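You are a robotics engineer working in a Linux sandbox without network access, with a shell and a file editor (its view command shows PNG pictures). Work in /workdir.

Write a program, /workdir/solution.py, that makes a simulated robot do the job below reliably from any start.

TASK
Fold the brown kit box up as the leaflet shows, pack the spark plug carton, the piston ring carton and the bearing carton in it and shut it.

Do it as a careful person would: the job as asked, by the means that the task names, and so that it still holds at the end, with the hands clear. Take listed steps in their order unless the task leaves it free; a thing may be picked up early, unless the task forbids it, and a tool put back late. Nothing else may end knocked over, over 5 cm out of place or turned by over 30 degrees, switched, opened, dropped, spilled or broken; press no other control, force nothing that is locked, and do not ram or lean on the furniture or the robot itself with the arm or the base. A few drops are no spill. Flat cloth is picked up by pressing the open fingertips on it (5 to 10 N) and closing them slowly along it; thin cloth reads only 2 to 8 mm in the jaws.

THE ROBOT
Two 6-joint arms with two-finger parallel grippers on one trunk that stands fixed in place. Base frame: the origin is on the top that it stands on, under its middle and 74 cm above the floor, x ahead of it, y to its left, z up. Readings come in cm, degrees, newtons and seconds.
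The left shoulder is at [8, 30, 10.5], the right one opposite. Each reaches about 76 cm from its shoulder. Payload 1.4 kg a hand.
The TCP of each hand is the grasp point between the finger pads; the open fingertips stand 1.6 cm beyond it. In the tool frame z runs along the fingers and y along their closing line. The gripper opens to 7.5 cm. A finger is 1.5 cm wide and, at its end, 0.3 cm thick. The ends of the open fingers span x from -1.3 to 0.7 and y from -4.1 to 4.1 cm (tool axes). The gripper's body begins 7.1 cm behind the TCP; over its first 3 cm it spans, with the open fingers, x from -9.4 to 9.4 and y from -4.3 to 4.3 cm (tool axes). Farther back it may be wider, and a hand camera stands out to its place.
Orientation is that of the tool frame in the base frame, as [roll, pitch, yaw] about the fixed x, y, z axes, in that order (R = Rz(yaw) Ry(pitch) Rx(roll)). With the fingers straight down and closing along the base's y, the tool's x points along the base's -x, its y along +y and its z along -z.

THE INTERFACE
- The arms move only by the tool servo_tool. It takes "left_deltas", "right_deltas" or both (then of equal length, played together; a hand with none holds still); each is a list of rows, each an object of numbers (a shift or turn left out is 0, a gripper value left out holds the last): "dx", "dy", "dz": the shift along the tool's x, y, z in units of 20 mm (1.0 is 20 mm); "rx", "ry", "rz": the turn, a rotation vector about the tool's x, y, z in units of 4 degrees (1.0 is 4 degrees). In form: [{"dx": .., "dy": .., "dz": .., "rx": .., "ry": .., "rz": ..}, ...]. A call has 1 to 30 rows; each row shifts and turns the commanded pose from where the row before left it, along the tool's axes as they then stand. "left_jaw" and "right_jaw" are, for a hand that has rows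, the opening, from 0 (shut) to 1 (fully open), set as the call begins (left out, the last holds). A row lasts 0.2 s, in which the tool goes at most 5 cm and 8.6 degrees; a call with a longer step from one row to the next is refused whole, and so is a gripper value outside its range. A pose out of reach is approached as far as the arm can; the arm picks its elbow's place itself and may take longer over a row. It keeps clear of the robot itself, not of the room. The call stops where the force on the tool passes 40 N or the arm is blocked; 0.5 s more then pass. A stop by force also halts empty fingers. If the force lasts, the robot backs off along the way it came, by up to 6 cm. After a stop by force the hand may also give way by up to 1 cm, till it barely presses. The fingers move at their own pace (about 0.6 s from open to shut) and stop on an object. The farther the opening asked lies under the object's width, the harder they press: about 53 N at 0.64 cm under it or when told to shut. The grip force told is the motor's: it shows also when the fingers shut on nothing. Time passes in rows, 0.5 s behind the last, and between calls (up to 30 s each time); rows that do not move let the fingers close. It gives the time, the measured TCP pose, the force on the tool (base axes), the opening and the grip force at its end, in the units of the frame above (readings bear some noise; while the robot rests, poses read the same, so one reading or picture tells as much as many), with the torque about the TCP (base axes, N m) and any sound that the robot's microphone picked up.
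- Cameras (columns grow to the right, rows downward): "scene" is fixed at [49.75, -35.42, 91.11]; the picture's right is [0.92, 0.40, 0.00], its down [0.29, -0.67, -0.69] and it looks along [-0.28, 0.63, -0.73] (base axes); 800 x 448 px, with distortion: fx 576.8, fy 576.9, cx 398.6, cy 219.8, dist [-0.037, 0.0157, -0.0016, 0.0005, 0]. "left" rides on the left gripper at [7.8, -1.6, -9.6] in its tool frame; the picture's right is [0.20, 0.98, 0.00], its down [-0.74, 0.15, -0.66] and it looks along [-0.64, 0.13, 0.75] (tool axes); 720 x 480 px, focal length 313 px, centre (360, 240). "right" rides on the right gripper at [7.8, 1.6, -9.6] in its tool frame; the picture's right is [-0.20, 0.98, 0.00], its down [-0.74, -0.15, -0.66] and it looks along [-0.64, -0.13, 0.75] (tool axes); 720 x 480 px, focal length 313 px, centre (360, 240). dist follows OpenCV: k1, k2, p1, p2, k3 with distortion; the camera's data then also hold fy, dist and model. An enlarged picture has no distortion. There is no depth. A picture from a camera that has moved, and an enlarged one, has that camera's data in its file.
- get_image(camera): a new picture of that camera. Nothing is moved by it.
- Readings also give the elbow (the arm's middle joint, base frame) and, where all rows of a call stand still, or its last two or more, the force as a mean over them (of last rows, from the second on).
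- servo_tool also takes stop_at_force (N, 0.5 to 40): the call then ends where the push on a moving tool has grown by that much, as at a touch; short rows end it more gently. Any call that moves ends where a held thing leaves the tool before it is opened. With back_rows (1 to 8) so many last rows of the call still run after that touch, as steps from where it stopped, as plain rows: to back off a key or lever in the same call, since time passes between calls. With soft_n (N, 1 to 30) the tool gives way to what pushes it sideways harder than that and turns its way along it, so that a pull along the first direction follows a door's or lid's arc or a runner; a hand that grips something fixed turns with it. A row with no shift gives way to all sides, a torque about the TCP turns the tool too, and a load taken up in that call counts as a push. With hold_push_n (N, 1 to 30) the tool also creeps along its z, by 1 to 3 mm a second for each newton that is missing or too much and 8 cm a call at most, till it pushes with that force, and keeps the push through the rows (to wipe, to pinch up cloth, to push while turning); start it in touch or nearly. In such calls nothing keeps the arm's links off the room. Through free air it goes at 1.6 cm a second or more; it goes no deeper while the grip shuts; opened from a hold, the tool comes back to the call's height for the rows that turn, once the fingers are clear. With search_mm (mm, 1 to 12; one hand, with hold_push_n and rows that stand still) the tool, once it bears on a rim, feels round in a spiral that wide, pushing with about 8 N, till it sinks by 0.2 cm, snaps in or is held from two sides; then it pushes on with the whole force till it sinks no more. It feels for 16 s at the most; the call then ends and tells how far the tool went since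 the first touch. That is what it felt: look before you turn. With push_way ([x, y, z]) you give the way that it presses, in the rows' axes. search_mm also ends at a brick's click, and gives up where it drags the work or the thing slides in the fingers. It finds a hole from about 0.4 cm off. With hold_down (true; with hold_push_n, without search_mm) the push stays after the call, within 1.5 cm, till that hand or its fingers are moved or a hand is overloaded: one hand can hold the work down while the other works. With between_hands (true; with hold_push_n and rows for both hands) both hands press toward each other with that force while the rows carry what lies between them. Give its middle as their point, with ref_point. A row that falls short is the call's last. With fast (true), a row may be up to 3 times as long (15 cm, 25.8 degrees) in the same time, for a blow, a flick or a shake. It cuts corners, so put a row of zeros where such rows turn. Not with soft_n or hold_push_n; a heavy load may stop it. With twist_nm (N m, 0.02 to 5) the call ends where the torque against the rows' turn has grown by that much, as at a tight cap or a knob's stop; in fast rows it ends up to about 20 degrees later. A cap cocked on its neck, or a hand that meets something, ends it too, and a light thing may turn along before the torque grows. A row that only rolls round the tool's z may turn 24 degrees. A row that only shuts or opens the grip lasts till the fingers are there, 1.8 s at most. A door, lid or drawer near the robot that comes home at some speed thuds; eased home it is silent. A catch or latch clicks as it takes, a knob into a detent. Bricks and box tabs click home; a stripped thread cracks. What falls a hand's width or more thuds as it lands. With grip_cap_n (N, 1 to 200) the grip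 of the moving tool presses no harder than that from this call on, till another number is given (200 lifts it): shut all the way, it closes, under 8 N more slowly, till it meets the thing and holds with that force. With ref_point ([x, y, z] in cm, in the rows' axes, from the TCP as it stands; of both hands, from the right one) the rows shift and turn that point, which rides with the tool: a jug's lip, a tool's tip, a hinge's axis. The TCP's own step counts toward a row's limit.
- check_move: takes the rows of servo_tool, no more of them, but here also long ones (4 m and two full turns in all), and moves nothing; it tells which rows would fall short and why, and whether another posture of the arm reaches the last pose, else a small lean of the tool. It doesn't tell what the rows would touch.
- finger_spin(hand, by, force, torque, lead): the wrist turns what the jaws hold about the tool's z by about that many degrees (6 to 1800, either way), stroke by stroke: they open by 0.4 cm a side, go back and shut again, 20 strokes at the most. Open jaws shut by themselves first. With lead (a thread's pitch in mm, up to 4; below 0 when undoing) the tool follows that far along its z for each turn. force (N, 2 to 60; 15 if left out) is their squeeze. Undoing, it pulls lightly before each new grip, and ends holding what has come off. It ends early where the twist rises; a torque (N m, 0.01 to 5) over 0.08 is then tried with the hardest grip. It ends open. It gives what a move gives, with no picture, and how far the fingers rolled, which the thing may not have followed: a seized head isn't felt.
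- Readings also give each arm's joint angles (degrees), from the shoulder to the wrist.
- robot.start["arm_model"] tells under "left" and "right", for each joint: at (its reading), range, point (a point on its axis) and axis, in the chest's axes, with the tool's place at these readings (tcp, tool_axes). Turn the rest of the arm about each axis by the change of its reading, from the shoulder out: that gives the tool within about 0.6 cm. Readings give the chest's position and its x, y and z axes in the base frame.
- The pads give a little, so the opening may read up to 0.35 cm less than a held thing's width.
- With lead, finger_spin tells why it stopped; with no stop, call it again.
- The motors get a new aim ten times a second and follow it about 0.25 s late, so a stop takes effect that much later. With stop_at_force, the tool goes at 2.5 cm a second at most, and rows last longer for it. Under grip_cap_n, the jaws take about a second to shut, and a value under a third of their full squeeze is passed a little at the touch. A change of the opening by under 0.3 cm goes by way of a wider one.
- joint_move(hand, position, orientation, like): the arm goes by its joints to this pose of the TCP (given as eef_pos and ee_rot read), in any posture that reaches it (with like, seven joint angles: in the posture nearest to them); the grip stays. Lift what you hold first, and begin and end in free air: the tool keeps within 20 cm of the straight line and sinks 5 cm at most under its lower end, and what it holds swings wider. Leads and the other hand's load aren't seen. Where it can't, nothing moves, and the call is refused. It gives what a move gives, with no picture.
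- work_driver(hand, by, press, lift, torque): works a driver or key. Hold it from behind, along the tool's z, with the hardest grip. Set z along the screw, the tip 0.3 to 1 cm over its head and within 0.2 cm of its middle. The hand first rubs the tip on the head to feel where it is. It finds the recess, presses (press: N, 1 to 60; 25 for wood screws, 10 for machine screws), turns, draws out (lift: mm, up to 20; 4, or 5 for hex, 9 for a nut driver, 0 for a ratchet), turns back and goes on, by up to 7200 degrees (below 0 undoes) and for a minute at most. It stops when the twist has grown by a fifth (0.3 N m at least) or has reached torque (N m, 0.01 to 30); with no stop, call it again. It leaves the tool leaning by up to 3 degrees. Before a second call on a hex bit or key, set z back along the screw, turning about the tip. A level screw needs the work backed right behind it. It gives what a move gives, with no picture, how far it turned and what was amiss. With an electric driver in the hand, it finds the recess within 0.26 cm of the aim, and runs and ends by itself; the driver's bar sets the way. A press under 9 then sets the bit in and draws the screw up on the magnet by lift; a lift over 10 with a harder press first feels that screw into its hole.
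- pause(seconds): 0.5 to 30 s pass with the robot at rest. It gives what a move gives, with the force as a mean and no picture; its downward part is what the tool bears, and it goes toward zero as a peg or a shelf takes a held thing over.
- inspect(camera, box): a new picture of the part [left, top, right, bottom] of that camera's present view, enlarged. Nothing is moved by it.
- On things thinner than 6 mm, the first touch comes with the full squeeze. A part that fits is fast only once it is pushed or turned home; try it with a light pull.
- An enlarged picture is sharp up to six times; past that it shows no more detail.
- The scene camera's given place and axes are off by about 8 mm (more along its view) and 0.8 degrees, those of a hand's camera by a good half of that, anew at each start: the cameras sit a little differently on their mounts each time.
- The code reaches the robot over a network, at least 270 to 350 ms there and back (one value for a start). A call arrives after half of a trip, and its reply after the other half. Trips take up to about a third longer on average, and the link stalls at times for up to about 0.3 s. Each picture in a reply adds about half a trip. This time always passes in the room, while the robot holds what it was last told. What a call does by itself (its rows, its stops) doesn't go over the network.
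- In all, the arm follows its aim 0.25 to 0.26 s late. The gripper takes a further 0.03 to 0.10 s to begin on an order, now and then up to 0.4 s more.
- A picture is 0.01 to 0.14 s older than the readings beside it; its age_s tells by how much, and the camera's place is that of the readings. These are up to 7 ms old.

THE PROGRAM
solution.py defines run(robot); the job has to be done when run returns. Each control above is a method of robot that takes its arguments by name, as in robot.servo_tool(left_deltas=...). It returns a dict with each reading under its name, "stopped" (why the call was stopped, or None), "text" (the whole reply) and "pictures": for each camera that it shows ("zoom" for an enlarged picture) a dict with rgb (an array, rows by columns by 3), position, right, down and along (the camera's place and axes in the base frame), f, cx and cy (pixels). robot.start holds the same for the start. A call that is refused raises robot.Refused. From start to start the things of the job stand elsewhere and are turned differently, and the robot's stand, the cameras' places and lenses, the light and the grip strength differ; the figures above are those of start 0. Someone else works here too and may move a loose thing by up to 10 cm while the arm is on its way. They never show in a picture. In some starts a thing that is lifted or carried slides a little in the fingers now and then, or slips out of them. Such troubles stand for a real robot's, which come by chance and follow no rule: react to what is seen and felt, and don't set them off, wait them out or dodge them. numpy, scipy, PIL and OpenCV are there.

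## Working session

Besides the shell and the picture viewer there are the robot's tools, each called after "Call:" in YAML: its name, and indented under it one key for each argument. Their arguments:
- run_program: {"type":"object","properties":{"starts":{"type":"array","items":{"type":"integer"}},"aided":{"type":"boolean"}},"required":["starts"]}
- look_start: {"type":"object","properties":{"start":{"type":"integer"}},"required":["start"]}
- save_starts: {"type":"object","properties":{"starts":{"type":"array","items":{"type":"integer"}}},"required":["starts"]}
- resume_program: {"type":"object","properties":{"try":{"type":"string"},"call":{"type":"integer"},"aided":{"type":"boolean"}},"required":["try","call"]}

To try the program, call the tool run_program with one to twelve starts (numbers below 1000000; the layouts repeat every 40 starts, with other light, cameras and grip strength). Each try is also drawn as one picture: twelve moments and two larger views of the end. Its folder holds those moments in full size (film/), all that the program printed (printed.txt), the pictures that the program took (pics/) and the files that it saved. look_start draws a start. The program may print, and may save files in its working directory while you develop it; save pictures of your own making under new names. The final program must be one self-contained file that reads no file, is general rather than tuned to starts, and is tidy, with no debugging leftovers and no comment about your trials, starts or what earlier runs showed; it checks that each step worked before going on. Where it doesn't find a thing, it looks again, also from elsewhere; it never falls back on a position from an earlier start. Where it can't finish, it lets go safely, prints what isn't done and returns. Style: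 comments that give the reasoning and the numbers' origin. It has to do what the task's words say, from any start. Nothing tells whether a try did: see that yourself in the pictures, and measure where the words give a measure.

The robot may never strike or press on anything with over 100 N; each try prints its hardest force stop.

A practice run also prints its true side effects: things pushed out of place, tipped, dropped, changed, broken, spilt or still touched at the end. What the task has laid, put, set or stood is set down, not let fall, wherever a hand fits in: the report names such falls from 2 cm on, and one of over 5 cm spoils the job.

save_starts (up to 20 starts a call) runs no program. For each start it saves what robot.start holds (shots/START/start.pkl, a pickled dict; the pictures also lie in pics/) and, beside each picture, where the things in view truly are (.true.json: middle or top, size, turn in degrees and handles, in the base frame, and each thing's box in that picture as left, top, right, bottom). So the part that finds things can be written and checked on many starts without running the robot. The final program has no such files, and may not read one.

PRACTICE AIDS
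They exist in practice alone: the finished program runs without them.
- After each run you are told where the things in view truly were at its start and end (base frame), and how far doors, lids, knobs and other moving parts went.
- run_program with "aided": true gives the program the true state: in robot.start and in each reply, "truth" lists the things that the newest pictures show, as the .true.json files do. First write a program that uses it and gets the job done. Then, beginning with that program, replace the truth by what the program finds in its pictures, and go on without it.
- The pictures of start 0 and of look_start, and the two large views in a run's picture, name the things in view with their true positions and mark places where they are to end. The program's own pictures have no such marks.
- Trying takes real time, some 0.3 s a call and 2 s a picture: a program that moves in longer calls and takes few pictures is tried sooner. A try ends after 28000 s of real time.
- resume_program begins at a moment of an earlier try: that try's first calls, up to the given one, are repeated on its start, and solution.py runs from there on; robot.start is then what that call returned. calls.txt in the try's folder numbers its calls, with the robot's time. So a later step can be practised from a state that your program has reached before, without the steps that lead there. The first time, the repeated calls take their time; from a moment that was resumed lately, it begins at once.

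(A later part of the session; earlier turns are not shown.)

```bash
cd /workdir; cat src/f_job.py src/g_run.py
```

```text
# ---------------------------------------------------------------- the job

FLIPS = (1, -1)
ORIGIN = (0, 0, 0)
SIDES = ("left side", "right side")
# A script, the ways to put the hands to the box for it, and the angles that it should leave.
Task = namedtuple("Task", "script ways outcome")
AMPLE = 3.5  # room that still suffices when the box comes to lie 2 cm or 5 degrees off
# The pole and the arms' feet; only flat card passes under them.
POSTS = vec((0, 0), *choices([5], (-36, -30, -24, 24, 30, 36)))
# Where each carton goes on the box's floor, and the heading along which the jaws close there. All keep
# 1 cm or more from one another and from where the lid's wings and flap come down.
BERTHS = {"spark plug carton": (0, 3.6, 90), "piston ring carton": (-3.4, -1.4, 0), "bearing carton": (3.5, -1.1, 0)}


def frames_of(places):
    x, y, yaw = np.reshape(places, (-1, 3)).T
    return np.array([[cos(yaw), -sin(yaw), 0 * x, x], [sin(yaw), cos(yaw), 0 * x, y],
                     [0 * x, 0 * x, 1 + 0 * x, 0 * x], [0 * x, 0 * x, 0 * x, 1 + 0 * x]]).transpose(2, 0, 1)


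def is_near(place, goal, distance, turn):
    return np.hypot(*(goal - place)[:2]) < distance and abs(wrap(goal[2] - place[2])) < turn


def holds(tilts, spots):
    """The ways to put a hand to a thing, the plainest first."""
    return [(hand, flip, tilt, spot) for tilt, spot, hand, flip in choices(tilts, spots, HANDS, FLIPS)]


def roomiest(script, ways, frame=np.eye(4), *card):
    """The first way to play a script that has ample room, else the one with the most; and that room."""
    best = (ways[0], -np.inf)
    for way in ways:
        if (room := script_room(script(*way), [frame], *card)[0]) > best[1]:
            best = (way, room)
        if room > 2.5:
            break
    return best


def slide_way(thing, goal, turn, low, high):
    """Places that lead a thing to goal, drawn in where it would reach beyond the least or the greatest x and y."""
    shift = (goal - thing.place)[:2]
    way = thing.place + np.linspace(0, 1, 3 + int(np.hypot(*shift) / 4 + abs(turn) / 10))[:, None] * (*shift, turn)
    reach = frames_of(way)[:, :2, :3] @ np.vstack(thing.at(ORIGIN).pieces()).T
    way[1:-1, :2] = np.clip(way[:, :2], low - reach.min(2), high - reach.max(2))[1:-1]
    return way


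def tray_way(tray, goal):
    return slide_way(tray, goal, wrap(goal[2] - tray.place[2]), (12, -99), (FAR_LIMIT, 99))


def plan_slide(script, ways, places):
    """The steps for as many of these places as one hold lasts, and the last of them."""
    for count in np.unique(np.geomspace(2, len(places), 8).round().astype(int))[::-1]:
        sliding = partial(script, frames=frames_of(places[:count]))
        way, room = roomiest(sliding, ways)
        if room > 1.5:
            break
    return sliding(*way), places[count - 1]


def drag_ways(box, places):
    """A pressed panel resists being turned, the less the farther it slides meanwhile. So the best spots
    for the fingertips are those with the longest way; they must also be clear of edges that stand up."""
    spots = vec(*choices((-8.5, 8.5), (-7, 0, 7)), *choices((-7, 7), [20]), *choices([0], (-12, 0, 10, 17, 24)))
    spots = spots[np.linalg.norm(spots[:, None] - box.standing()[:, :2], axis=2).min(1, initial=99) > 9.5]
    tracks = frames_of(places)[:, :2] @ np.insert(spots, [2, 2], (0, 1), 1).T
    lengths = np.linalg.norm(np.diff(tracks[:8], axis=0), axis=1).sum(0)
    order = [index for index in np.argsort(-lengths) if lengths[index] > 0.4 * lengths.max()]
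    return [way for spot in spots[order] for way in holds((0, 15, -15), [spot])]


def attempts(count, complaint):
    yield from range(count)
    raise Trouble(complaint)


def edge_spots(name):
    """Where along its crease a panel has a straight edge for the fingers, clear of the inner wall's tabs."""
    reach = 0.5 if "wing" in name else 1.8 if name == "inner wall" else 3
    return 0, -reach, reach


def pinching(name):
    return Task(partial(pinch_up, name=name), holds((0, -10, 10), edge_spots(name)), {name: 24})


def creasing(name, top, rest):
    """A side that is folded far over bends its ears back against the bench."""
    ears = {ear: -18 for ear in FOLDS if PANELS[ear][0] == name and top > 135}
    ways = holds((0, -12, 12, -20, 20), edge_spots(name))
    return Task(partial(crease_over, name=name, top=top), ways, {name: rest, **ears})


class Job:
    def __init__(self, arms, eyes):
        self.arms, self.eyes = arms, eyes
        self.box = self.tray = self.tray_home = self.cartons = self.tray_hand = None
        self.wary, self.failures = True, Counter()

    # ------------------------------------------------------------ looking and acting

    def look(self, *outcomes, places=()):
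        """Finds the box after a step that should have left it with one of these sets of angles, or at one of these places."""
        guesses = [*map(self.box.folded, outcomes), *map(self.box.at, places), self.box]
        self.keep_above(guesses)
        self.box = self.eyes.find_box(guesses, outcomes[0] if outcomes else ())
        self.keep_above([self.box])

    def keep_above(self, boxes):
        self.arms.safe_height = max(9, *(box.edge_points()[:, 2].max() + 2.5 for box in boxes))

    def check_unmoved(self, hand):
        """Someone may have moved the box while the hand was on its way. After an alarm it is looked for
        with care, so the next check is left out."""
        self.wary = not self.wary or self.eyes.glance(hand, self.box) is not None
        if not self.wary:
            raise Trouble("the box is no longer where it was")

    def play(self, steps, frame=np.eye(4), away=HANDS, check=False):
        """Plays steps in a frame; the hands that are away travel there first. Tells whether all went through."""
        arms, away, leader = self.arms, set(away), steps[0].hand
        aims = [postures(step.aims, [frame], step.hand)[0] if step.aims else [] for step in steps]
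        try:
            if away:
                own = np.vstack([q for step, q in zip(steps, aims) if step.hand == leader and step.aims])
                gap = arms_gap({leader: own, OTHER[leader]: arms.posture(OTHER[leader])}).min()
                if gap < 5 or arms.route(leader, tool_pose(own[0], leader))[1] < 1:
                    arms.park(OTHER[leader])
            for step, q in zip(steps, aims):
                hand = step.hand
                way = [tool_pose(each, hand) for each in q]
                if hand in away:
                    away.remove(hand)
                    arms.travel(hand, way[0], step.jaw)
                    if check and hand == leader:
                        self.check_unmoved(hand)
                arms.move(hand, way, step.jaw, step.grip, step.step, still=step.still)
                if step.exact:
                    arms.settle(hand)
        except Trouble as trouble:
            print("Backing off:", trouble)
            arms.back_off()
            return False
        return True

    def work(self, task, *other_outcomes):
        """Does a task in the best of its ways that has failed least, and looks at what came of it."""
        ways = sorted(task.ways, key=lambda way: self.failures[way, *task.outcome])
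        way = self.make_room(task._replace(ways=ways))
        self.play(task.script(self.box.at(ORIGIN), *way), self.box.frame, check=True)
        self.look(task.outcome, *other_outcomes)
        self.failures[way, *task.outcome] += any(self.box.angles[name] < angle - 15 for name, angle in task.outcome.items())

    # ------------------------------------------------------------ making room

    def clear_at(self, box, places, margin, slack=0):
        """Whether the box would lie clear of the robot and the leaflet at each place, and by margin of the tray."""
        outline = box.at(ORIGIN).edge_points()[::6]
        points = np.einsum("fij,nj->fni", frames_of(places)[:, :3], np.insert(outline, 3, 1, 1))
        at_post = (np.linalg.norm(points[:, :, None, :2] - POSTS, axis=3).min(2) < 7 - min(slack, 2)) & (outline[:, 2] > 0.7)
        return ~((self.tray.distance(points) < margin) | at_post | (points[..., 0] > FAR_LIMIT + min(slack, 1))).any(1)

    def box_way(self, goal, turn):
        side = SIDE[self.tray_hand]
        near, far = sorted((side * (min(side * self.tray.pieces()[0][:, 1]) - 2.5), -99 * side))
        return slide_way(self.box, goal, turn, (-8, near), (FAR_LIMIT - 0.1, far))

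    def way_to(self, goal):
        """The better of the two ways round to goal, after the count of its places that are not clear."""
        turn = wrap(goal[2] - self.box.place[2])
        turns = [turn] + [turn - np.copysign(360, turn)] * int(abs(turn) > 120)
        ways = [self.box_way(goal, turn) for turn in turns]
        return min(((np.sum(~self.clear_at(self.box, way, 1)[2:]), way) for way in ways), key=first)

    def move_box(self, goal):
        """Slides the box by a side that stands, or else under the fingertips, for as long as it comes nearer."""
        for attempt in range(8):
            before, box, places = self.box.place, self.box.at(ORIGIN), self.way_to(goal)[1]
            if walls := [name for name in SIDES if box.angles[name] > 50]:
                steps, end = plan_slide(partial(slide_box, box), holds((0, 20, -20), walls), places)
            else:
                steps, end = plan_slide(drag, drag_ways(box, places), places)
            played = self.play(steps, check=True)
            self.look(places=[end] if played else [(before + end) / 2, end])
            if is_near(self.box.place, goal, 3, 7) or played and is_near(self.box.place, before, 0.7, 2):
                return

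    def move_tray(self, goal):
        for attempt in range(6):
            if is_near(self.tray.place, goal, 2, 8):
                return
            tray = self.tray
            cartons = np.vstack([carton.pieces(7)[0] for carton in self.cartons.values()])
            ways = holds((0, 12, -12), choices((6.3, -6.3), (0, -7, 7), [0]) + choices([0], (12.3, -12.3), [90]))
            rooms = [finger_room(slide_tray(*way, [tray.frame] * 2)[1].aims[0].pose, 3.2, cartons) for way in ways]
            ways = [way for way, room in zip(ways, rooms) if room >= min(0.6, np.median(rooms))]
            steps, end = plan_slide(slide_tray, ways, tray_way(tray, goal))
            self.play(steps)
            self.tray = self.eyes.find_block(tray.at(end))
            for name, carton in self.cartons.items():
                if tray.distance(carton.frame[:3, 3]) < 0:
                    self.cartons[name] = carton.at(place_of(self.tray.frame @ np.linalg.inv(tray.frame) @ carton.frame))
        if not is_near(self.tray.place, goal, 4, 20):
            raise Trouble("the tray does not go where it should")

    def rooms_at(self, box, task, places):
        """The room that the best way to do a task has, with the box at each of these places."""
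        rooms = np.zeros(len(places))
        for way in task.ways:
            short = rooms < AMPLE
            room = script_room(task.script(box, *way), frames_of(places[short]), box.standing(task.outcome))
            rooms[short] = np.maximum(rooms[short], room)
        return rooms

    def station(self, tasks, around):
        """The place for the box that gives the arms most room for one task after another, and lies nearest."""
        boxes = list(itertools.accumulate((task.outcome for task in tasks), Box.folded, initial=self.box.at(ORIGIN)))
        places = vec(*choices(range(16, 35, 2), range(-24, 25, 2), range(-180, 180, 8)))
        costs = np.hypot(*(places - around).T[:2]) / 40 + abs(wrap(places[:, 2] - around[2])) / 120
        best = (-np.inf, self.box.place)
        for near in np.array_split(np.argsort(costs), 20):
            if best[0] > AMPLE - costs[near[0]]:
                break
            near = near[np.all([self.clear_at(box, places[near], 4.5) for box in boxes], 0)]
            worth = AMPLE - costs[near]
            for box, task in zip(boxes, tasks):
                near, worth = near[worth > best[0]], worth[worth > best[0]]
                worth = np.minimum(worth, self.rooms_at(box, task, places[near]) - costs[near])
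            for index in np.argsort(-worth)[:4]:
                best = max(best, (worth[index] - self.way_to(places[near[index]])[0] / 2, places[near[index]]), key=first)
        return best[1]

    def make_room(self, task):
        """The best way to do a task, after moving the box to where the arms have room for it."""
        for attempt in range(6):
            box = self.box.at(ORIGIN)
            way, room = roomiest(partial(task.script, box), task.ways, self.box.frame, box.standing(task.outcome))
            if room > 1.5 / (1 + attempt) and self.clear_at(box, [self.box.place], 3.5 / (1 + attempt), attempt)[0]:
                return way
            self.move_box(self.station([task], self.box.place))
        raise Trouble("there is no room for the arms")

    # ------------------------------------------------------------ the steps

    def clear_bench(self):
        """The hands can work together only in the middle, so the tray is slid aside for the while,
        crosswise before one arm. That arm gets the box's front, which is the shorter end."""
        self.box, self.tray, self.cartons = self.eyes.find_all()
        self.tray_hand = "left" if self.tray.place[1] > self.box.place[1] else "right"
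        side, yaw = SIDE[self.tray_hand], self.tray.place[2]
        if min(self.tray.pieces()[0][:, 1] * side) < 23:
            self.tray_home = self.tray.place
            self.move_tray(vec(29.5, 31 * side, yaw + wrap(90 - yaw, 180)))
            self.look()
        first_side = self.far_first(SIDES)[0]
        self.move_box(self.station([pinching(first_side), creasing(first_side, 112, 62)], vec(22, 0, self.box.place[2])))
        self.box = self.eyes.find_box([self.box], count=8)

    def lift_edge(self, name):
        for attempt in attempts(6, f"the {name} does not come off the bench"):
            if self.box.angles[name] + (name == "inner wall") * self.box.angles["wall top"] > 13:
                return
            self.work(pinching(name))

    def fold_panel(self, name, top, rest):
        """One hold cannot turn from under a flat panel to far beyond upright, so a first fold goes to 112 degrees only."""
        for attempt in attempts(6, f"the {name} does not stay up"):
            self.lift_edge(name)
            if self.box.angles[name] < 45:
                self.work(creasing(name, 112, 62))
            if self.box.angles[name] >= 45 and top > 112:
                self.work(creasing(name, top, rest))
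            if self.box.angles[name] > rest - 5 - 2 * attempt:
                return

    def far_first(self, names):
        """The arms have most room at the side of the box that is turned away from them."""
        return sorted(names, key=lambda name: -self.box.crease(name)[0, 3])

    def set_side(self, name, least, most):
        """A crease rests anywhere within some 10 degrees, and springs back by 3 from where it is led."""
        now = self.box.angles[name]
        if not least <= now <= most:
            angle = most + 1 if now < least else most - 5
            self.work(Task(partial(set_wall, name=name, angle=angle), holds((0, 20, -20, 35, -35), [0]), {name: most - 2}))

    def raise_sides(self):
        for side in self.far_first(SIDES):
            self.fold_panel(side, 155, 89)
            # The inner wall's edge can be pinched up only while there is little in the hand's way.
            self.lift_edge("inner wall")

    def fold_ear(self, name, top):
        side, ways = PANELS[name][0], choices(HANDS, FLIPS, (20, 35, 50))
        for attempt in attempts(5, f"the {name} does not stay in"):
            self.set_side(side, 76, 86)
            self.work(Task(partial(wipe_ear, name=name, top=top), ways, {side: 82, name: 92}))
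            if self.box.angles[name] > 87 - 3 * attempt:
                return
            top += 3 * (self.box.angles[name] > 70)

    def fold_ears(self):
        for (end, top), side in choices((("back", 146), ("front", 144)), HANDS):
            self.fold_ear(f"{side} {end} ear", top)

    def lock_front(self):
        ways = [(hand, SIDE[hand], -tilt * SIDE[hand]) for tilt, hand in choices((10, 0, 20), HANDS)]
        led, creased, sprung, locked = (dict(zip(FRONT, angles)) for angles in ((45, 5, 18), (25, 62, 12), (52, 63, 30), (90, 83, 97)))
        for attempt in attempts(9, "the inner wall's tabs do not click into their slots"):
            if self.box.angles["wall top"] + self.box.angles["inner wall"] > 55:
                for name in self.far_first(SIDES):
                    self.set_side(name, 88, 93)
                self.arms.heard = ""
                self.work(Task(roll_front, ways, locked), sprung)
                if "click" in self.arms.heard and self.box.angles["front wall"] > 80:
                    self.box = self.box.folded(locked)
                    return
            elif self.box.angles["front wall"] > 30:
                self.work(Task(crease_top, holds((0, 10, -10, 20, -20), (0, -2, 2)), creased))
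            else:
                self.lift_edge("inner wall")
                self.work(Task(lead_front, ways, led))

    def plan_transfer(self, name):
        """A hand, its holds at the carton and at the berth, and the carton's width between the jaws."""
        carton, berth = self.cartons[name], self.box.frame @ planar(*BERTHS[name])
        edges = self.box.edge_points()
        around = np.vstack([edges[edges[:, 2] > 1]] + [self.cartons[other].pieces(7)[0] for other in BERTHS if other != name])
        plans = []
        for hand, flip, tilt, axis, turn in choices(HANDS, FLIPS, (0, 15, -15, 30, -30), (0, 1), (0, 180)):
            width = carton.size[axis]
            ends = [Hold(carton.frame @ planar(0, 0, 90 * axis), flip, tilt), Hold(berth @ planar(0, 0, turn), flip, tilt)]
            if width < OPEN - 1.5:
                room = script_room(take(hand, ends[0], OPEN) + lay(hand, ends[1], OPEN), [np.eye(4)])[0]
                fingers = [min(1, finger_room(hold.at(0, 0, 0.5).pose, width + wider, around)) for hold, wider in zip(ends, (2, 1))]
                plans.append((min(room, 1.5) + min(room, 4) / 8 + sum(fingers) - abs(tilt) / 100, hand, *ends, width))
        return max(plans, key=first)[1:]

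    def transfer(self, name):
        """Takes a carton to its berth. Tells whether it was still in the jaws when they laid it down."""
        arms, carton = self.arms, self.cartons[name]
        hand, source, berth, width = self.plan_transfer(name)
        # From just above it the camera sees the carton best, and whether it is still there.
        found = self.play(take(hand, source, OPEN)[:1]) and spot(self.eyes.picture(hand), carton, 2, 0.5)
        if not found:
            return False
        source.frame = found.frame @ np.linalg.inv(carton.frame) @ source.frame
        if not self.play(take(hand, source, width + 2.2)[1:], away=()) or arms.opening(hand) < 1.2:
            return False
        opening = arms.opening(hand) + 1.1
        self.play([Step(hand, [berth.at(0, 0, arms.safe_height)])])
        self.wary = not self.wary or self.eyes.glance(hand, self.box) is not None
        if arms.opening(hand) < 1.2:
            return False
        if not self.wary:
            self.play(lay(hand, source, opening))
            return False
        self.cartons[name] = found.at(place_of(berth.frame @ np.linalg.inv(source.frame) @ found.frame))
        steps = lay(hand, berth, opening)
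        held = self.play(steps[:2], away=()) and arms.opening(hand) > 1.2
        return self.play(steps[2:], away=()) and held

    def is_packed(self, carton):
        """The wings come down 8.4 cm from the middle, the flap 5.6 cm before it, and the back ears stand 6.4 behind."""
        x, y, _ = apply(np.linalg.inv(self.box.frame), carton.pieces()[0]).T
        return max(abs(x)) < 7.8 and min(y) > -5.1 and max(y) < 5.8

    def pack(self, name):
        laid = False
        for attempt in range(9):
            self.cartons[name] = self.eyes.find_block(self.cartons[name])
            if laid and self.is_packed(self.cartons[name]):
                return
            self.look()
            laid = self.transfer(name)
        if not self.is_packed(self.eyes.find_block(self.cartons[name])):
            raise Trouble("it does not come to lie in the box")

    def fold_lid_edges(self):
        for name in self.far_first(("left lid wing", "right lid wing")):
            self.fold_panel(name, 158, 93)
        self.fold_panel("lid flap", 112, 52)

    def shut(self):
        ways = [(hand, flip, tilt, front_flip, front_tilt)
                for tilt, front_tilt, hand, flip, front_flip in choices((0, 20, -20), (0, 20, -20), HANDS, FLIPS, FLIPS)]
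        for attempt in attempts(5, "the lid does not stay shut"):
            way = self.make_room(Task(shut_lid, ways, RAISED))
            if self.play(raise_lid(self.box.at(ORIGIN), *way), self.box.frame, check=True):
                box, front = self.box.folded(RAISED), OTHER[way[0]]
                box = self.eyes.glance(front, box, BACK) or box
                self.play(tuck_flap(box.at(ORIGIN), front) + press_home(*way[:3]), box.frame, away=())
            self.look(*(dict(zip(BACK, angles)) for angles in ((89, 92, 88), (85, 64, 70), (40, 35, 70))))
            if self.box.angles["back wall"] + self.box.angles["lid"] > 174:
                return

    def return_tray(self):
        if self.tray_home is None:
            return
        self.tray = self.eyes.find_block(self.tray)
        way = [self.tray.at(place) for place in tray_way(self.tray, self.tray_home)]
        for attempt in range(4):
            places = self.box.place - np.arange(0, 50, 2)[:, None] * Y * SIDE[self.tray_hand]
            gaps = vec(*(min(tray.distance(self.box.at(place).edge_points()).min() for tray in way) for place in places))
            if gaps[0] > 3:
                break
            steps, end = plan_slide(shove, choices(HANDS, FLIPS), places[:np.argmax(gaps > 5) + 1])
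            self.play(steps, check=True)
            self.look(places=[end])
        self.move_tray(self.tray_home)

    def steps(self):
        return [("find the things and make room", self.clear_bench),
                ("raise the sides", self.raise_sides),
                ("fold the ears in", self.fold_ears),
                ("roll the front wall over and lock it", self.lock_front),
                ("fold the lid's wings and flap", self.fold_lid_edges),
                *((f"pack the {name}", partial(self.pack, name)) for name in BERTHS),
                ("shut the lid", self.shut),
                ("put the tray back", self.return_tray)]


def run(robot):
    arms = Arms(robot)
    steps = Job(arms, Eyes(arms)).steps()
    try:
        while steps:
            steps[0][1]()
            del steps[0]
    except (Trouble, robot.Refused) as trouble:
        print(f"Stopped: {trouble}. Not done: {'; '.join(name for name, _ in steps)}.")
        arms.back_off()
    for hand in HANDS:
        with suppress(Trouble, robot.Refused):
            arms.park(hand)
```

```bash
cd /workdir; cat src/d_sight.py
```

```text
# ---------------------------------------------------------------- pictures

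# Corners of a finger and of the gripper's body in the tool frame, to blank them out of the hand's own pictures.
FINGER = vec(*[(x, y, TIP - back) for x, thick, back in (
    (0.7, 0.4, 0), (-0.7, 0.4, 0), (0.8, 2, 5.6), (-5.9, 1, 5.6), (0.8, 2, 8.7), (-8, 2, 8.7)) for y in (0, thick)])
PALM = vec(*choices((-9.4, 1), (-4.5, 4.5), (-6.8, -11)))


def drawn(pieces, shape):
    mask = np.zeros(shape, np.uint8)
    for corners in pieces:
        cv2.fillConvexPoly(mask, cv2.convexHull((16 * corners).astype(np.int32)), 1, shift=4)
    return mask


def sampled(image, pixels):
    return cv2.remap(image, pixels.astype(np.float32), None, cv2.INTER_LINEAR)


def ramp(values, middle, width):
    return np.clip((values - middle) / width, -1, 1)


def bench_colour(rgb):
    """Nearly all that is not bench is warmer than it, so the bench lies low in the order of warmth."""
    colours = rgb[::4, ::4].reshape(-1, 3) + 3.0
    colours = colours[(colours.max(1) < 235) & (colours.max(1) > 60)]
    colours /= colours.mean(1, keepdims=True)
    order = np.argsort(colours[:, 0] - colours[:, 2])
    return np.median(colours[order[len(order) // 7:len(order) // 3]], 0)


def camera_pose(picture):
    axes = Rotation.from_matrix(np.c_[picture["right"], picture["down"], picture["along"]]).as_matrix()
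    return pose(axes, picture["position"])


class Lens:
    """A hand's camera as it is said to sit on the tool."""

    def __init__(self, picture, tool):
        self.mount = np.linalg.inv(tool) @ camera_pose(picture)
        self.focal, self.centre = picture["f"], vec(picture["cx"], picture["cy"]) - 0.5
        self.shape = picture["rgb"].shape[:2]

    def pixels(self, points):
        return points[..., :2] / np.maximum(points[..., 2:], 0.5) * self.focal + self.centre

    def past_gripper(self, opening):
        finger = FINGER + opening / 2 * Y
        parts = [self.pixels(apply(np.linalg.inv(self.mount), part)) for part in (PALM, finger, finger * (1, -1, 1))]
        return cv2.erode(1 - drawn(parts, self.shape), np.ones((27, 27)))


class View:
    """One picture. Free is where the robot does not show in it."""

    def __init__(self, picture, lens, grey, arms, hand):
        self.rgb = cv2.GaussianBlur(picture["rgb"].astype(np.float32), (0, 0), 0.8)
        self.lens, self.grey, self.hand = lens, grey, hand
        self.reading = joints(camera_pose(picture) @ np.linalg.inv(lens.mount), hand)
        self.camera, self.colours = arms.pose(hand) @ lens.mount, {}
        self.free = lens.past_gripper(arms.opening(hand))
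        for arm in HANDS:
            centres = apply(np.linalg.inv(self.camera), ball_centres(arms.posture(arm), arm)[0])
            for centre, radius, link in zip(centres, BALL_RADIUS, BALL_LINK):
                if centre[2] > max(radius, np.hypot(*centre[:2]) / 2) and (arm != hand or link < 4):
                    size = 1.15 * radius * lens.focal * np.linalg.norm(centre) / centre[2] ** 2
                    cv2.circle(self.free, lens.pixels(centre).astype(int).tolist(), int(size), 0, -1)
        self.free = cv2.erode(self.free, np.ones((9, 9)), borderValue=0)

    def pixels(self, points):
        return self.lens.pixels((points - self.camera[:3, 3]) @ self.camera[:3, :3])

    def shows(self, colour):
        """For each pixel, from -1 (not this colour) to 1; 0 where it cannot tell. With the bench taken as grey,
        card has a warmth of 0.12 or more in any light until it is overexposed."""
        if colour not in self.colours:
            balanced = (self.rgb + 3) / self.grey
            red, green, blue = np.moveaxis(balanced / balanced.sum(2, keepdims=True), 2, 0)
            glare = ramp(self.rgb[..., 0], max(np.percentile(self.rgb[..., 0], 97), 235) - 8, 6)
            signs = {"brown": np.maximum(ramp(red - blue, 0.06, 0.03), np.minimum(glare, 0.4)),
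                     "yellow": ramp(np.minimum(red, 2 * green - red) - blue, 0.085, 0.04),
                     "blue": ramp(np.minimum(blue - red, 2 * (blue - green)), 0.05, 0.03),
                     "green": ramp(green - np.maximum(red, blue), 0.035, 0.02)}
            if colour == "black":  # the tray is darker than the bench round it and, unlike a shadow, less green
                plain = np.float32(self.free * (np.max(list(signs.values()), 0) < 0))
                tone = np.log(self.rgb.sum(2) + 10) + 70 * cv2.blur(green, (7, 7))
                around = cv2.blur(tone * plain, (301, 301)) / (cv2.blur(plain, (301, 301)) + 1e-6)
                sign = np.where(plain, ramp(around - tone, 0.25, 0.2), -0.3 * signs["brown"])
            else:
                sign = signs[colour]
            if colour != "brown":  # closes up the cartons' print
                sign = cv2.morphologyEx(sign, cv2.MORPH_CLOSE, np.ones((9, 9)))
            self.colours[colour] = np.float32(sign * self.free)
        return self.colours[colour]

    def edges_of(self, box):
        """The edge samples in sight, each on the face that is turned to the camera: their panels,
        their places on the blank, their pixels and the way out of the panel in the picture."""
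        to_panels = np.linalg.inv(vec(*box.panels.values()))
        eyes = to_panels[:, :3] @ self.camera[:, 3] - CARD / 2 * Z
        inner = eyes[EDGE_PANEL, 2] > 0
        points = EDGE_POINT - 0.12 * (inner & (EDGE_CREASE > 0))[:, None] * EDGE_OUTWARD
        points[:, 2] = CARD * inner
        places = box.edge_points(EDGE_PANEL, points)
        pixels = self.pixels(places)
        seen = (sampled(self.free, pixels[None])[0] > 0) & (vec(90, *box.angles.values())[EDGE_CREASE] > 45)
        for number, (to_panel, eye, panel) in enumerate(zip(to_panels, eyes, PANELS.values())):
            local = apply(to_panel, places[seen]) - CARD / 2 * Z
            share = local[:, 2] / (local[:, 2] - eye[2])
            crossing = (local + share[:, None] * (eye - local))[:, :2]
            seen[seen] = (EDGE_PANEL[seen] == number) | (abs(share - 0.5) > 0.5) | ~within(panel[3], crossing, 0.1)
        panel, points, pixels, outward = EDGE_PANEL[seen], points[seen], pixels[seen], EDGE_OUTWARD[seen] / 100
        along, out = (self.pixels(box.edge_points(panel, points + way)) - pixels
                      for way in (outward[:, (1, 0, 2, 3)] * (-1, 1, 0, 0), outward))
        normals = along[:, ::-1] * (1, -1) / np.linalg.norm(along, axis=1)[:, None]
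        return panel, points, pixels, normals * np.sign((normals * out).sum(1))[:, None]

    def nearest_edges(self, pixels, normals, reach):
        """How far along each normal the clearest edge near by lies, and how clear it is, from 0 to 1.
        Cut edges and slits are dark, so a step to the darker counts more."""
        steps = np.arange(-reach - 2, reach + 2.1, 0.5)
        profiles = sampled(self.rgb, np.clip(pixels[:, None] + normals[:, None] * steps[:, None],
                                             0, np.flip(self.free.shape) - 1))
        slopes = (profiles[:, 4:] - profiles[:, :-4]) / (profiles[..., 0].mean(1)[:, None, None] + 50)
        strength = np.linalg.norm(slopes, axis=2) * np.where(slopes[..., 0] < 0, 1, 0.5)
        peaks = (strength * (strength == ndimage.maximum_filter1d(strength, 5)))[:, 2:-2]
        best = np.argmax(peaks ** 0.5 * np.exp(-0.7 * (steps[4:-4] / reach) ** 2), 1)
        return steps[4:-4][best], ramp(peaks[np.arange(len(best)), best], 0.06, 0.03) / 2 + 0.5

    def likeness(self, box):
        """Square centimetres of card that the box would explain, and edge samples borne out, less those that are not."""
        covered = drawn(map(self.pixels, box.pieces()), self.free.shape)
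        scale = np.linalg.norm((self.camera - box.frame)[:3, 3]) / self.lens.focal
        area = cv2.mean(self.shows("brown"), covered)[0] * cv2.countNonZero(covered) * scale ** 2
        *_, pixels, normals = self.edges_of(box)
        if not len(pixels):
            return area
        offsets, clear = self.nearest_edges(pixels, normals, 3)
        return area + np.sum(clear / (1 + (offsets / 3) ** 2) - 0.4)


def locate(views, thing, spread, turns, cell):
    """Where, within spread of its place, the thing covers most of its colour and has least of it round about,
    and how well, up to 1; then the next best places. The pictures are laid flat on the bench for that."""
    reach = int(np.linalg.norm(np.vstack(thing.pieces()) - thing.frame[:3, 3], axis=1).max() * 1.2 / cell) + 8
    count = int(spread / cell)
    steps = cell * np.arange(-count - reach, count + reach + 1)
    middle = vec(*thing.place[:2], thing.level)
    cells = middle + np.stack([*np.meshgrid(steps, steps), np.zeros((len(steps),) * 2)], 2)
    scores = np.zeros((len(turns), 2 * count + 1, 2 * count + 1), np.float32)
    for view in views:
        flat = sampled(view.shows(thing.colour), view.pixels(cells))
        # In a wide search the line of sight is not known yet; then the thing is taken as seen from above.
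        eye = view.camera[:3, 3] - middle if spread < 20 else 1000 * Z
        for score, turn in zip(scores, turns):
            rays = [piece - middle - eye for piece in thing.at(thing.place + turn * Z).pieces()]
            shape = drawn([(eye + ray * eye[2] / np.maximum(-ray[:, 2:], 1))[:, :2] / cell + reach for ray in rays],
                          (2 * reach + 1,) * 2)
            rim = cv2.dilate(shape, np.ones((5, 5))) - shape
            pattern = np.float32(shape - rim * min(1.0, 0.8 * shape.sum() / rim.sum()))
            score += cv2.matchTemplate(flat, pattern / abs(pattern).sum(), cv2.TM_CCORR)
    while True:
        turn, y, x = np.unravel_index(np.argmax(scores), scores.shape)
        yield thing.at(thing.place + ((x - count) * cell, (y - count) * cell, turns[turn])), scores.max()
        scores[abs(wrap(turns - turns[turn], thing.period)) < 50, max(y - 15, 0):y + 16, max(x - 15, 0):x + 16] = -9


def search(views, thing):
    """The likeliest places of a thing on the whole bench."""
    size = np.ptp(np.vstack(thing.pieces()), axis=0).max()
    places = locate(views, thing.at((26, 0, 0)), 66, np.arange(-180, 180, 10), 0.5 + size / 70)
    return [found for found, _ in itertools.islice(places, 60) if 3 < found.place[0] < FAR_LIMIT + 3][:10] or [thing]


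def spot(view, block, spread, least=0.42):
    """The tray or a carton, if the picture shows it that well within spread of where it was."""
    turn = min(10 * spread, 90)
    found, _ = next(locate([view], block, spread, np.arange(-turn, turn + 1, 10), 0.4))
    found, score = next(locate([view], found, 1.5, np.arange(-12, 13, 1.5), 0.15))
    return found if score > least else None


def best_angles(view, box, names):
    """Tries each of these creases through its range, with a little favour for the angle that was expected."""
    expected = box.angles
    for name in names + names[:-1]:
        low = -45 if "ear" in name else -3
        box = max((box.folded({name: angle}) for angle in (box.angles[name], *range(low, 126, 3))),
                  key=lambda each: view.likeness(each) - min(abs(each.angles[name] - expected[name]) / 8, 4))
    return box


# ---------------------------------------------------------------- keeping track

# What is estimated. For each arm the errors of its joints' zeros, of its root and of its camera's seat;
# the box's place and folds; and the play of the joints in the newest picture.
ARM = {"left": slice(0, 18), "right": slice(18, 36)}
PLACE, ANGLES, PLAY = slice(36, 39), slice(39, 53), slice(53, 59)
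ARM_ERRORS = (1, 1, 1, 2.2, 2.2, 3) + (0.5,) * 3 + (0.6,) * 3 + (0.4,) * 3 + (0.3,) * 3
ANYWHERE = (10, 10, 30)
Fit = namedtuple("Fit", "state covariance box seen borne surprise")


def view_postures():
    """A spread of postures for looking; the wrist's pitch is drawn in place of its joint."""
    q = np.random.default_rng(0).uniform((-45, -20, 30, -15, 40, -100), (85, 70, 135, 55, 140, 100), (30000, 6))
    q[:, 3] = 180 - q[:, 1:4].sum(1)
    q = q[own_room(q, "left") > 2.5]
    return q, link_frames(q, "left")[:, 6, 2] @ vec(0, 0, TIP, 1)


class Eyes:
    """Finds things with the hands' cameras. Every picture of the box also tells of the arms' errors, which a
    Kalman filter gathers, so the hands get more exact as the work goes on."""

    def __init__(self, arms):
        self.arms = arms
        self.state, self.covariance = np.zeros(PLAY.stop), np.diag(vec(*2 * ARM_ERRORS, *23 * (1,)) ** 2)
        self.state[[10, 28]] = -0.6  # both roots are pitched alike by the arms' weight
        self.postures, self.heights = view_postures()
        pictures = arms.robot.start["pictures"]
        self.lenses = {hand: Lens(pictures[hand], arms.sent[hand]) for hand in HANDS}
        self.first_pictures = {hand: [pictures[hand]["rgb"]] for hand in HANDS}
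        self.greys = {}

    def aim_view(self, view, state):
        errors = state[ARM[view.hand]]
        view.camera = true_pose(view.reading + state[PLAY], errors, view.hand) @ view.lens.mount @ misplaced(errors[12:])

    def picture(self, hand):
        picture = self.arms.robot.get_image(camera=hand)["pictures"][hand]
        pictures = self.first_pictures[hand]
        if len(pictures) < 7 and self.arms.opening(hand) > OPEN - 0.1:
            pictures.append(picture["rgb"])
            self.greys[hand] = np.median([bench_colour(rgb) for rgb in pictures], 0)
            if len(pictures) == 7:
                self.seat_camera(hand)
        view = View(picture, self.lenses[hand], self.greys[hand], self.arms, hand)
        self.state[PLAY] = 0
        self.aim_view(view, self.state)
        return view

    def seat_camera(self, hand):
        """Learns how the camera sits from the fingertips: their outline is what all pictures have in common."""
        slopes = [ndimage.gaussian_gradient_magnitude(np.log(rgb.mean(2) + 10), 0.8) for rgb in self.first_pictures[hand]]
        labels = ndimage.label(np.median(slopes, 0) > 0.035, np.ones((3, 3)))[0]
        outline = np.argwhere((labels > 0) & (np.bincount(labels.ravel())[labels] > 200))[:, ::-1]
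        lens = self.lenses[hand]

        def tips(state):
            return lens.pixels(apply(np.linalg.inv(lens.mount @ misplaced(state[ARM[hand]][12:])),
                                     [(0.6, y, TIP) for y in (-3.85, 3.85)]))

        found = []
        for tip in tips(self.state):
            near = outline[abs(outline - tip).max(1) < 35]
            found.append(near[near[:, 1] < near[0, 1] + 3].mean(0) if len(near) else tip + 99)
        miss = (found - tips(self.state)).ravel()
        slope = np.array([(tips(self.state + nudge) - tips(self.state)).ravel() / 0.01 for nudge in 0.01 * np.eye(PLAY.stop)]).T
        weight = np.linalg.inv(slope @ self.covariance @ slope.T + 4 * np.eye(4))
        if miss @ weight @ miss < 25:
            gain = self.covariance @ slope.T @ weight
            self.believe(self.state + gain @ miss, self.covariance - gain @ slope @ self.covariance)

    def believe(self, state, covariance):
        self.state, self.covariance = state, covariance
        self.arms.errors = {hand: state[ARM[hand]] for hand in HANDS}

    def forget(self, part, spread):
        """Takes a part of the state as known to within spread, whatever was seen before."""
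        index = np.arange(PLAY.stop)[part]
        self.covariance[index] = self.covariance[:, index] = 0
        self.covariance[index, index] = np.square(spread)

    def best_view(self, hand, points, weights, used, variety):
        """The worth and the posture of the best view of weighted points: from above, near at hand,
        past the other arm, and unlike the postures used."""
        arms, lens, other = self.arms, self.lenses[hand], OTHER[hand]
        q = self.postures[self.heights > arms.safe_height + 1]
        if arms.height(hand) > arms.safe_height:
            q = np.vstack([q, arms.posture(hand)])
        cameras = link_frames(q, hand)[:, 6] * (1, SIDE[hand], 1, 1) @ lens.mount
        rays = points - cameras[:, None, :, 3]
        lengths = np.linalg.norm(rays, axis=2)
        pixels = np.clip(lens.pixels(rays @ cameras[:, :, :3]), 0, np.flip(lens.shape) - 1).astype(int)
        free = cv2.erode(lens.past_gripper(arms.opening(hand)), np.ones((21, 21)), borderValue=0)
        seen = (free[pixels[..., 1], pixels[..., 0]] * np.clip(-3 * rays[..., 2] / lengths - 0.9, 0, 1)
                * np.minimum(1, 32 / lengths) * weights / np.sum(weights))
        cost = abs(q - arms.posture(hand)).max(1) / 700
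        if used:
            cost -= variety * np.minimum(np.linalg.norm((q[:, None] - used) * (1, 1, 1, 1, 1, 0.6), axis=2).min(1) / 90, 1)
        best = np.argsort(cost - seen.sum(1))[:300]
        balls = ball_centres(arms.posture(other), other) - cameras[best, None, :, 3]
        along = np.clip(rays[best] @ balls.transpose(0, 2, 1) / lengths[best, :, None] ** 2, 0, 1)
        hidden = (np.linalg.norm(along[..., None] * rays[best, :, None] - balls[:, None], axis=3) < BALL_RADIUS + 1).any(2)
        worth = (seen[best] * ~hidden).sum(1) - cost[best] - 9 * (arms_gap({hand: q[best], other: arms.posture(other)}) < 5)
        return worth.max(), q[best[np.argmax(worth)]], hand

    def view_of(self, points, weights=None, hands=HANDS, used=None, variety=0.4):
        """Brings a camera to where it sees the points. A hand that is still low over the work either
        takes the picture or gets out of it."""
        arms, used = self.arms, {} if used is None else used
        weights = np.ones(len(points)) if weights is None else weights
        low = [hand for hand in HANDS if arms.height(hand) < arms.safe_height + 0.6]

        def best(hands):
            return max((self.best_view(hand, points, weights, used.get(hand), variety) for hand in hands),
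                       key=lambda view: view[0] + 0.1 * (view[2] in low))

        _, q, hand = best(hands)
        if OTHER[hand] in low or arms.route(hand, tool_pose(q, hand))[1] < 1:
            arms.park(OTHER[hand])
            q = best([hand])[1]
        if abs(q - arms.posture(hand)).max() > 0.1:
            arms.travel(hand, tool_pose(q, hand))
        used.setdefault(hand, []).append(q)
        return self.picture(hand)

    def survey(self):
        """Pictures of all that the arms can reach of the bench."""
        points, views = vec(*choices(range(12, 41, 4), range(-62, 63, 4), [0])), []
        weights = np.ones(len(points))
        for hand in 3 * HANDS:
            views.append(self.view_of(points, weights * (1 + (points[:, 1] * SIDE[hand] > 0)), [hand]))
            weights[sampled(views[-1].free, views[-1].pixels(points)[None])[0] > 0] /= 8
        return views

    def fit(self, view, state, box, mean, reaches, skipped=()):
        """Draws the box's edges to those of the picture, searching less widely each round (Gauss-Newton)."""
        state, prior = state.copy(), np.linalg.inv(self.covariance)
        state[PLACE], state[ANGLES] = box.place, list(box.angles.values())
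        mean = mean.copy()
        mean[ANGLES] = state[ANGLES]
        varied = np.r_[ARM[view.hand], PLACE.start:PLAY.stop]

        def box_for(state):
            self.aim_view(view, state)
            return Box(state[PLACE], dict(zip(FOLDS, state[ANGLES])))

        for reach in reaches:
            panel, points, pixels, normals = view.edges_of(box_for(state))
            if len(panel) < 40:
                return None
            offsets, clear = view.nearest_edges(pixels, normals, reach)
            slopes = np.zeros((len(panel), len(state)))
            for index in varied:
                nudged = box_for(state + 0.01 * (np.arange(len(state)) == index))
                slopes[:, index] = ((view.pixels(nudged.edge_points(panel, points)) - pixels) * normals).sum(1) / 0.01
            # Neighbouring samples err alike, so each counts as if it were 2.5 pixels off.
            weights = clear / (1 + (3 * offsets / reach) ** 2) / max(2.5, reach / 2) ** 2
            weights[swung_by(skipped)[panel]] = 0
            covariance = np.linalg.inv(prior + slopes.T * weights @ slopes)
            state += covariance @ (slopes.T @ (weights * offsets) + prior @ (mean - state))
        seen, borne = (np.bincount(panel, each, len(PANELS)) for each in (None, clear * (abs(offsets) < 2.1)))
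        miss = (state - mean) * (np.arange(len(state)) < PLACE.stop)
        return Fit(state, covariance, box_for(state), seen, borne, miss @ prior @ miss)

    def match(self, view, guesses, names, spreads=(0, 12)):
        """The best fit that starts from one of the guesses, or from the card near it, if the picture bears it out.
        Names are the creases that may have changed a lot."""
        self.forget(PLAY, 0.25)
        fits = []
        for spread, guess in choices(spreads, guesses):
            self.forget(ANGLES, [10 if name in names else 0.3 + min(abs(angle) / 15, 2) for name, angle in guess.angles.items()])
            self.aim_view(view, self.state)
            mean = self.state.copy()
            mean[PLACE] = guess.place
            box = next(locate([view], guess, spread, np.arange(-36, 37, 3), 0.5))[0] if spread else guess
            fit = self.fit(view, mean, box, mean, (20, 14, 9, 6, 4), names)
            fit = fit and self.fit(view, fit.state, best_angles(view, fit.box, names), mean, (6, 4, 3, 3))
            # Edges of card against card show less well than those against the bench.
            least = 0.62 if max(guess.angles.values()) > 45 else 0.78
            if fit and fit.borne.sum() > least * fit.seen.sum() and fit.surprise < 40:
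                fits.append((view.likeness(fit.box), fit))
                if fit.borne.sum() > (least + 0.13) * fit.seen.sum() and not doubtful(fit, names):
                    break
        return max(fits, key=first)[1] if fits else None

    def search_box(self, box, views):
        """Wood can pass for card, and the blank for itself turned round, so the edges decide."""
        self.forget(PLACE, ANYWHERE)
        fits = [self.match(view, [guess], [], [0]) for guess in search(views, box) for view in views]
        fits = [(fit.borne.sum() - 0.7 * fit.seen.sum(), fit.box) for fit in fits if fit]
        return max(fits, key=first)[1] if fits else search(views, box)[0]

    def find_box(self, guesses, names=(), count=1):
        """Looks, from count sides or more, till the box's place and the named creases are sure."""
        used, names, good = {}, list(names), 0
        self.forget(PLACE, ANYWHERE)
        for attempt in range(count + 6):
            if attempt == 4 and not good:
                guesses = [self.search_box(guesses[0], self.survey()), *guesses]
                names = names or [name for name in FOLDS if guesses[0].angles[name] > 8]
            wanted = swung_by(names)[EDGE_PANEL[EDGE_CREASE == 0][::5]]
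            view = self.view_of(guesses[0].edge_points()[EDGE_CREASE == 0][::5], wanted + 0.7 * wanted.mean() + 0.01,
                                [HANDS[attempt % 2]] if count > 1 else HANDS, used)
            if fit := self.match(view, guesses, names):
                self.believe(fit.state, fit.covariance)
                names, good = doubtful(fit, names), good + 1
                guesses = [fit.box.folded({name: guess.angles[name] for name in names}) for guess in guesses[:1 + bool(names)]]
                if good >= count + 2 * bool(names):
                    return fit.box
        if good:
            return guesses[0]
        raise Trouble("the box is not to be seen")

    def glance(self, hand, box, names=()):
        """The box as this hand sees it from where it is, or None if it is not about where it was."""
        self.forget(PLACE, (0.7, 0.7, 2))
        view = self.picture(hand)
        if len(view.edges_of(box)[0]) < 60:
            return box
        fit = self.match(view, [box], list(names), [0])
        return fit and fit.box

    def find_block(self, block):
        """Looks where the tray or a carton was last, then from another side, then all over the bench."""
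        used, guesses = {}, [block, block]
        for attempt in range(6):
            if attempt == 2:
                guesses += 4 * search(self.survey(), block)[:3]
            around = Block(block.colour, block.size + (7, 7, 0), guesses[attempt].place)
            if found := spot(self.view_of(around.pieces(4)[0], used=used), guesses[attempt], 14):
                return found
        raise Trouble(f"the {block.colour} {'carton' if block.foot else 'tray'} is not to be seen")

    def find_all(self):
        """The blank, the tray and the cartons. The blank comes first, since it shows how to read the other pictures."""
        views = self.survey()
        box = self.find_box([self.search_box(Box((0, 0, 0)), views)], count=6)
        for view in views:
            self.aim_view(view, self.state)
        cartons = {name: self.find_block(search(views, carton)[0]) for name, carton in CARTONS.items()}
        middle = np.median([carton.place for carton in cartons.values()], 0)
        tray, _ = next(locate(views, TRAY.at(middle), 12, np.arange(-90, 90, 10), 0.5))
        return box, self.find_block(tray), cartons


def doubtful(fit, names):
    """The creases whose angle the picture does not settle."""
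    spreads = np.sqrt(np.diag(fit.covariance)[ANGLES])
    return [name for name, spread, seen, borne in zip(FOLDS, spreads, fit.seen[1:], fit.borne[1:])
            if name in names and (spread > 3 or borne < max(8, 0.55 * seen))]
```

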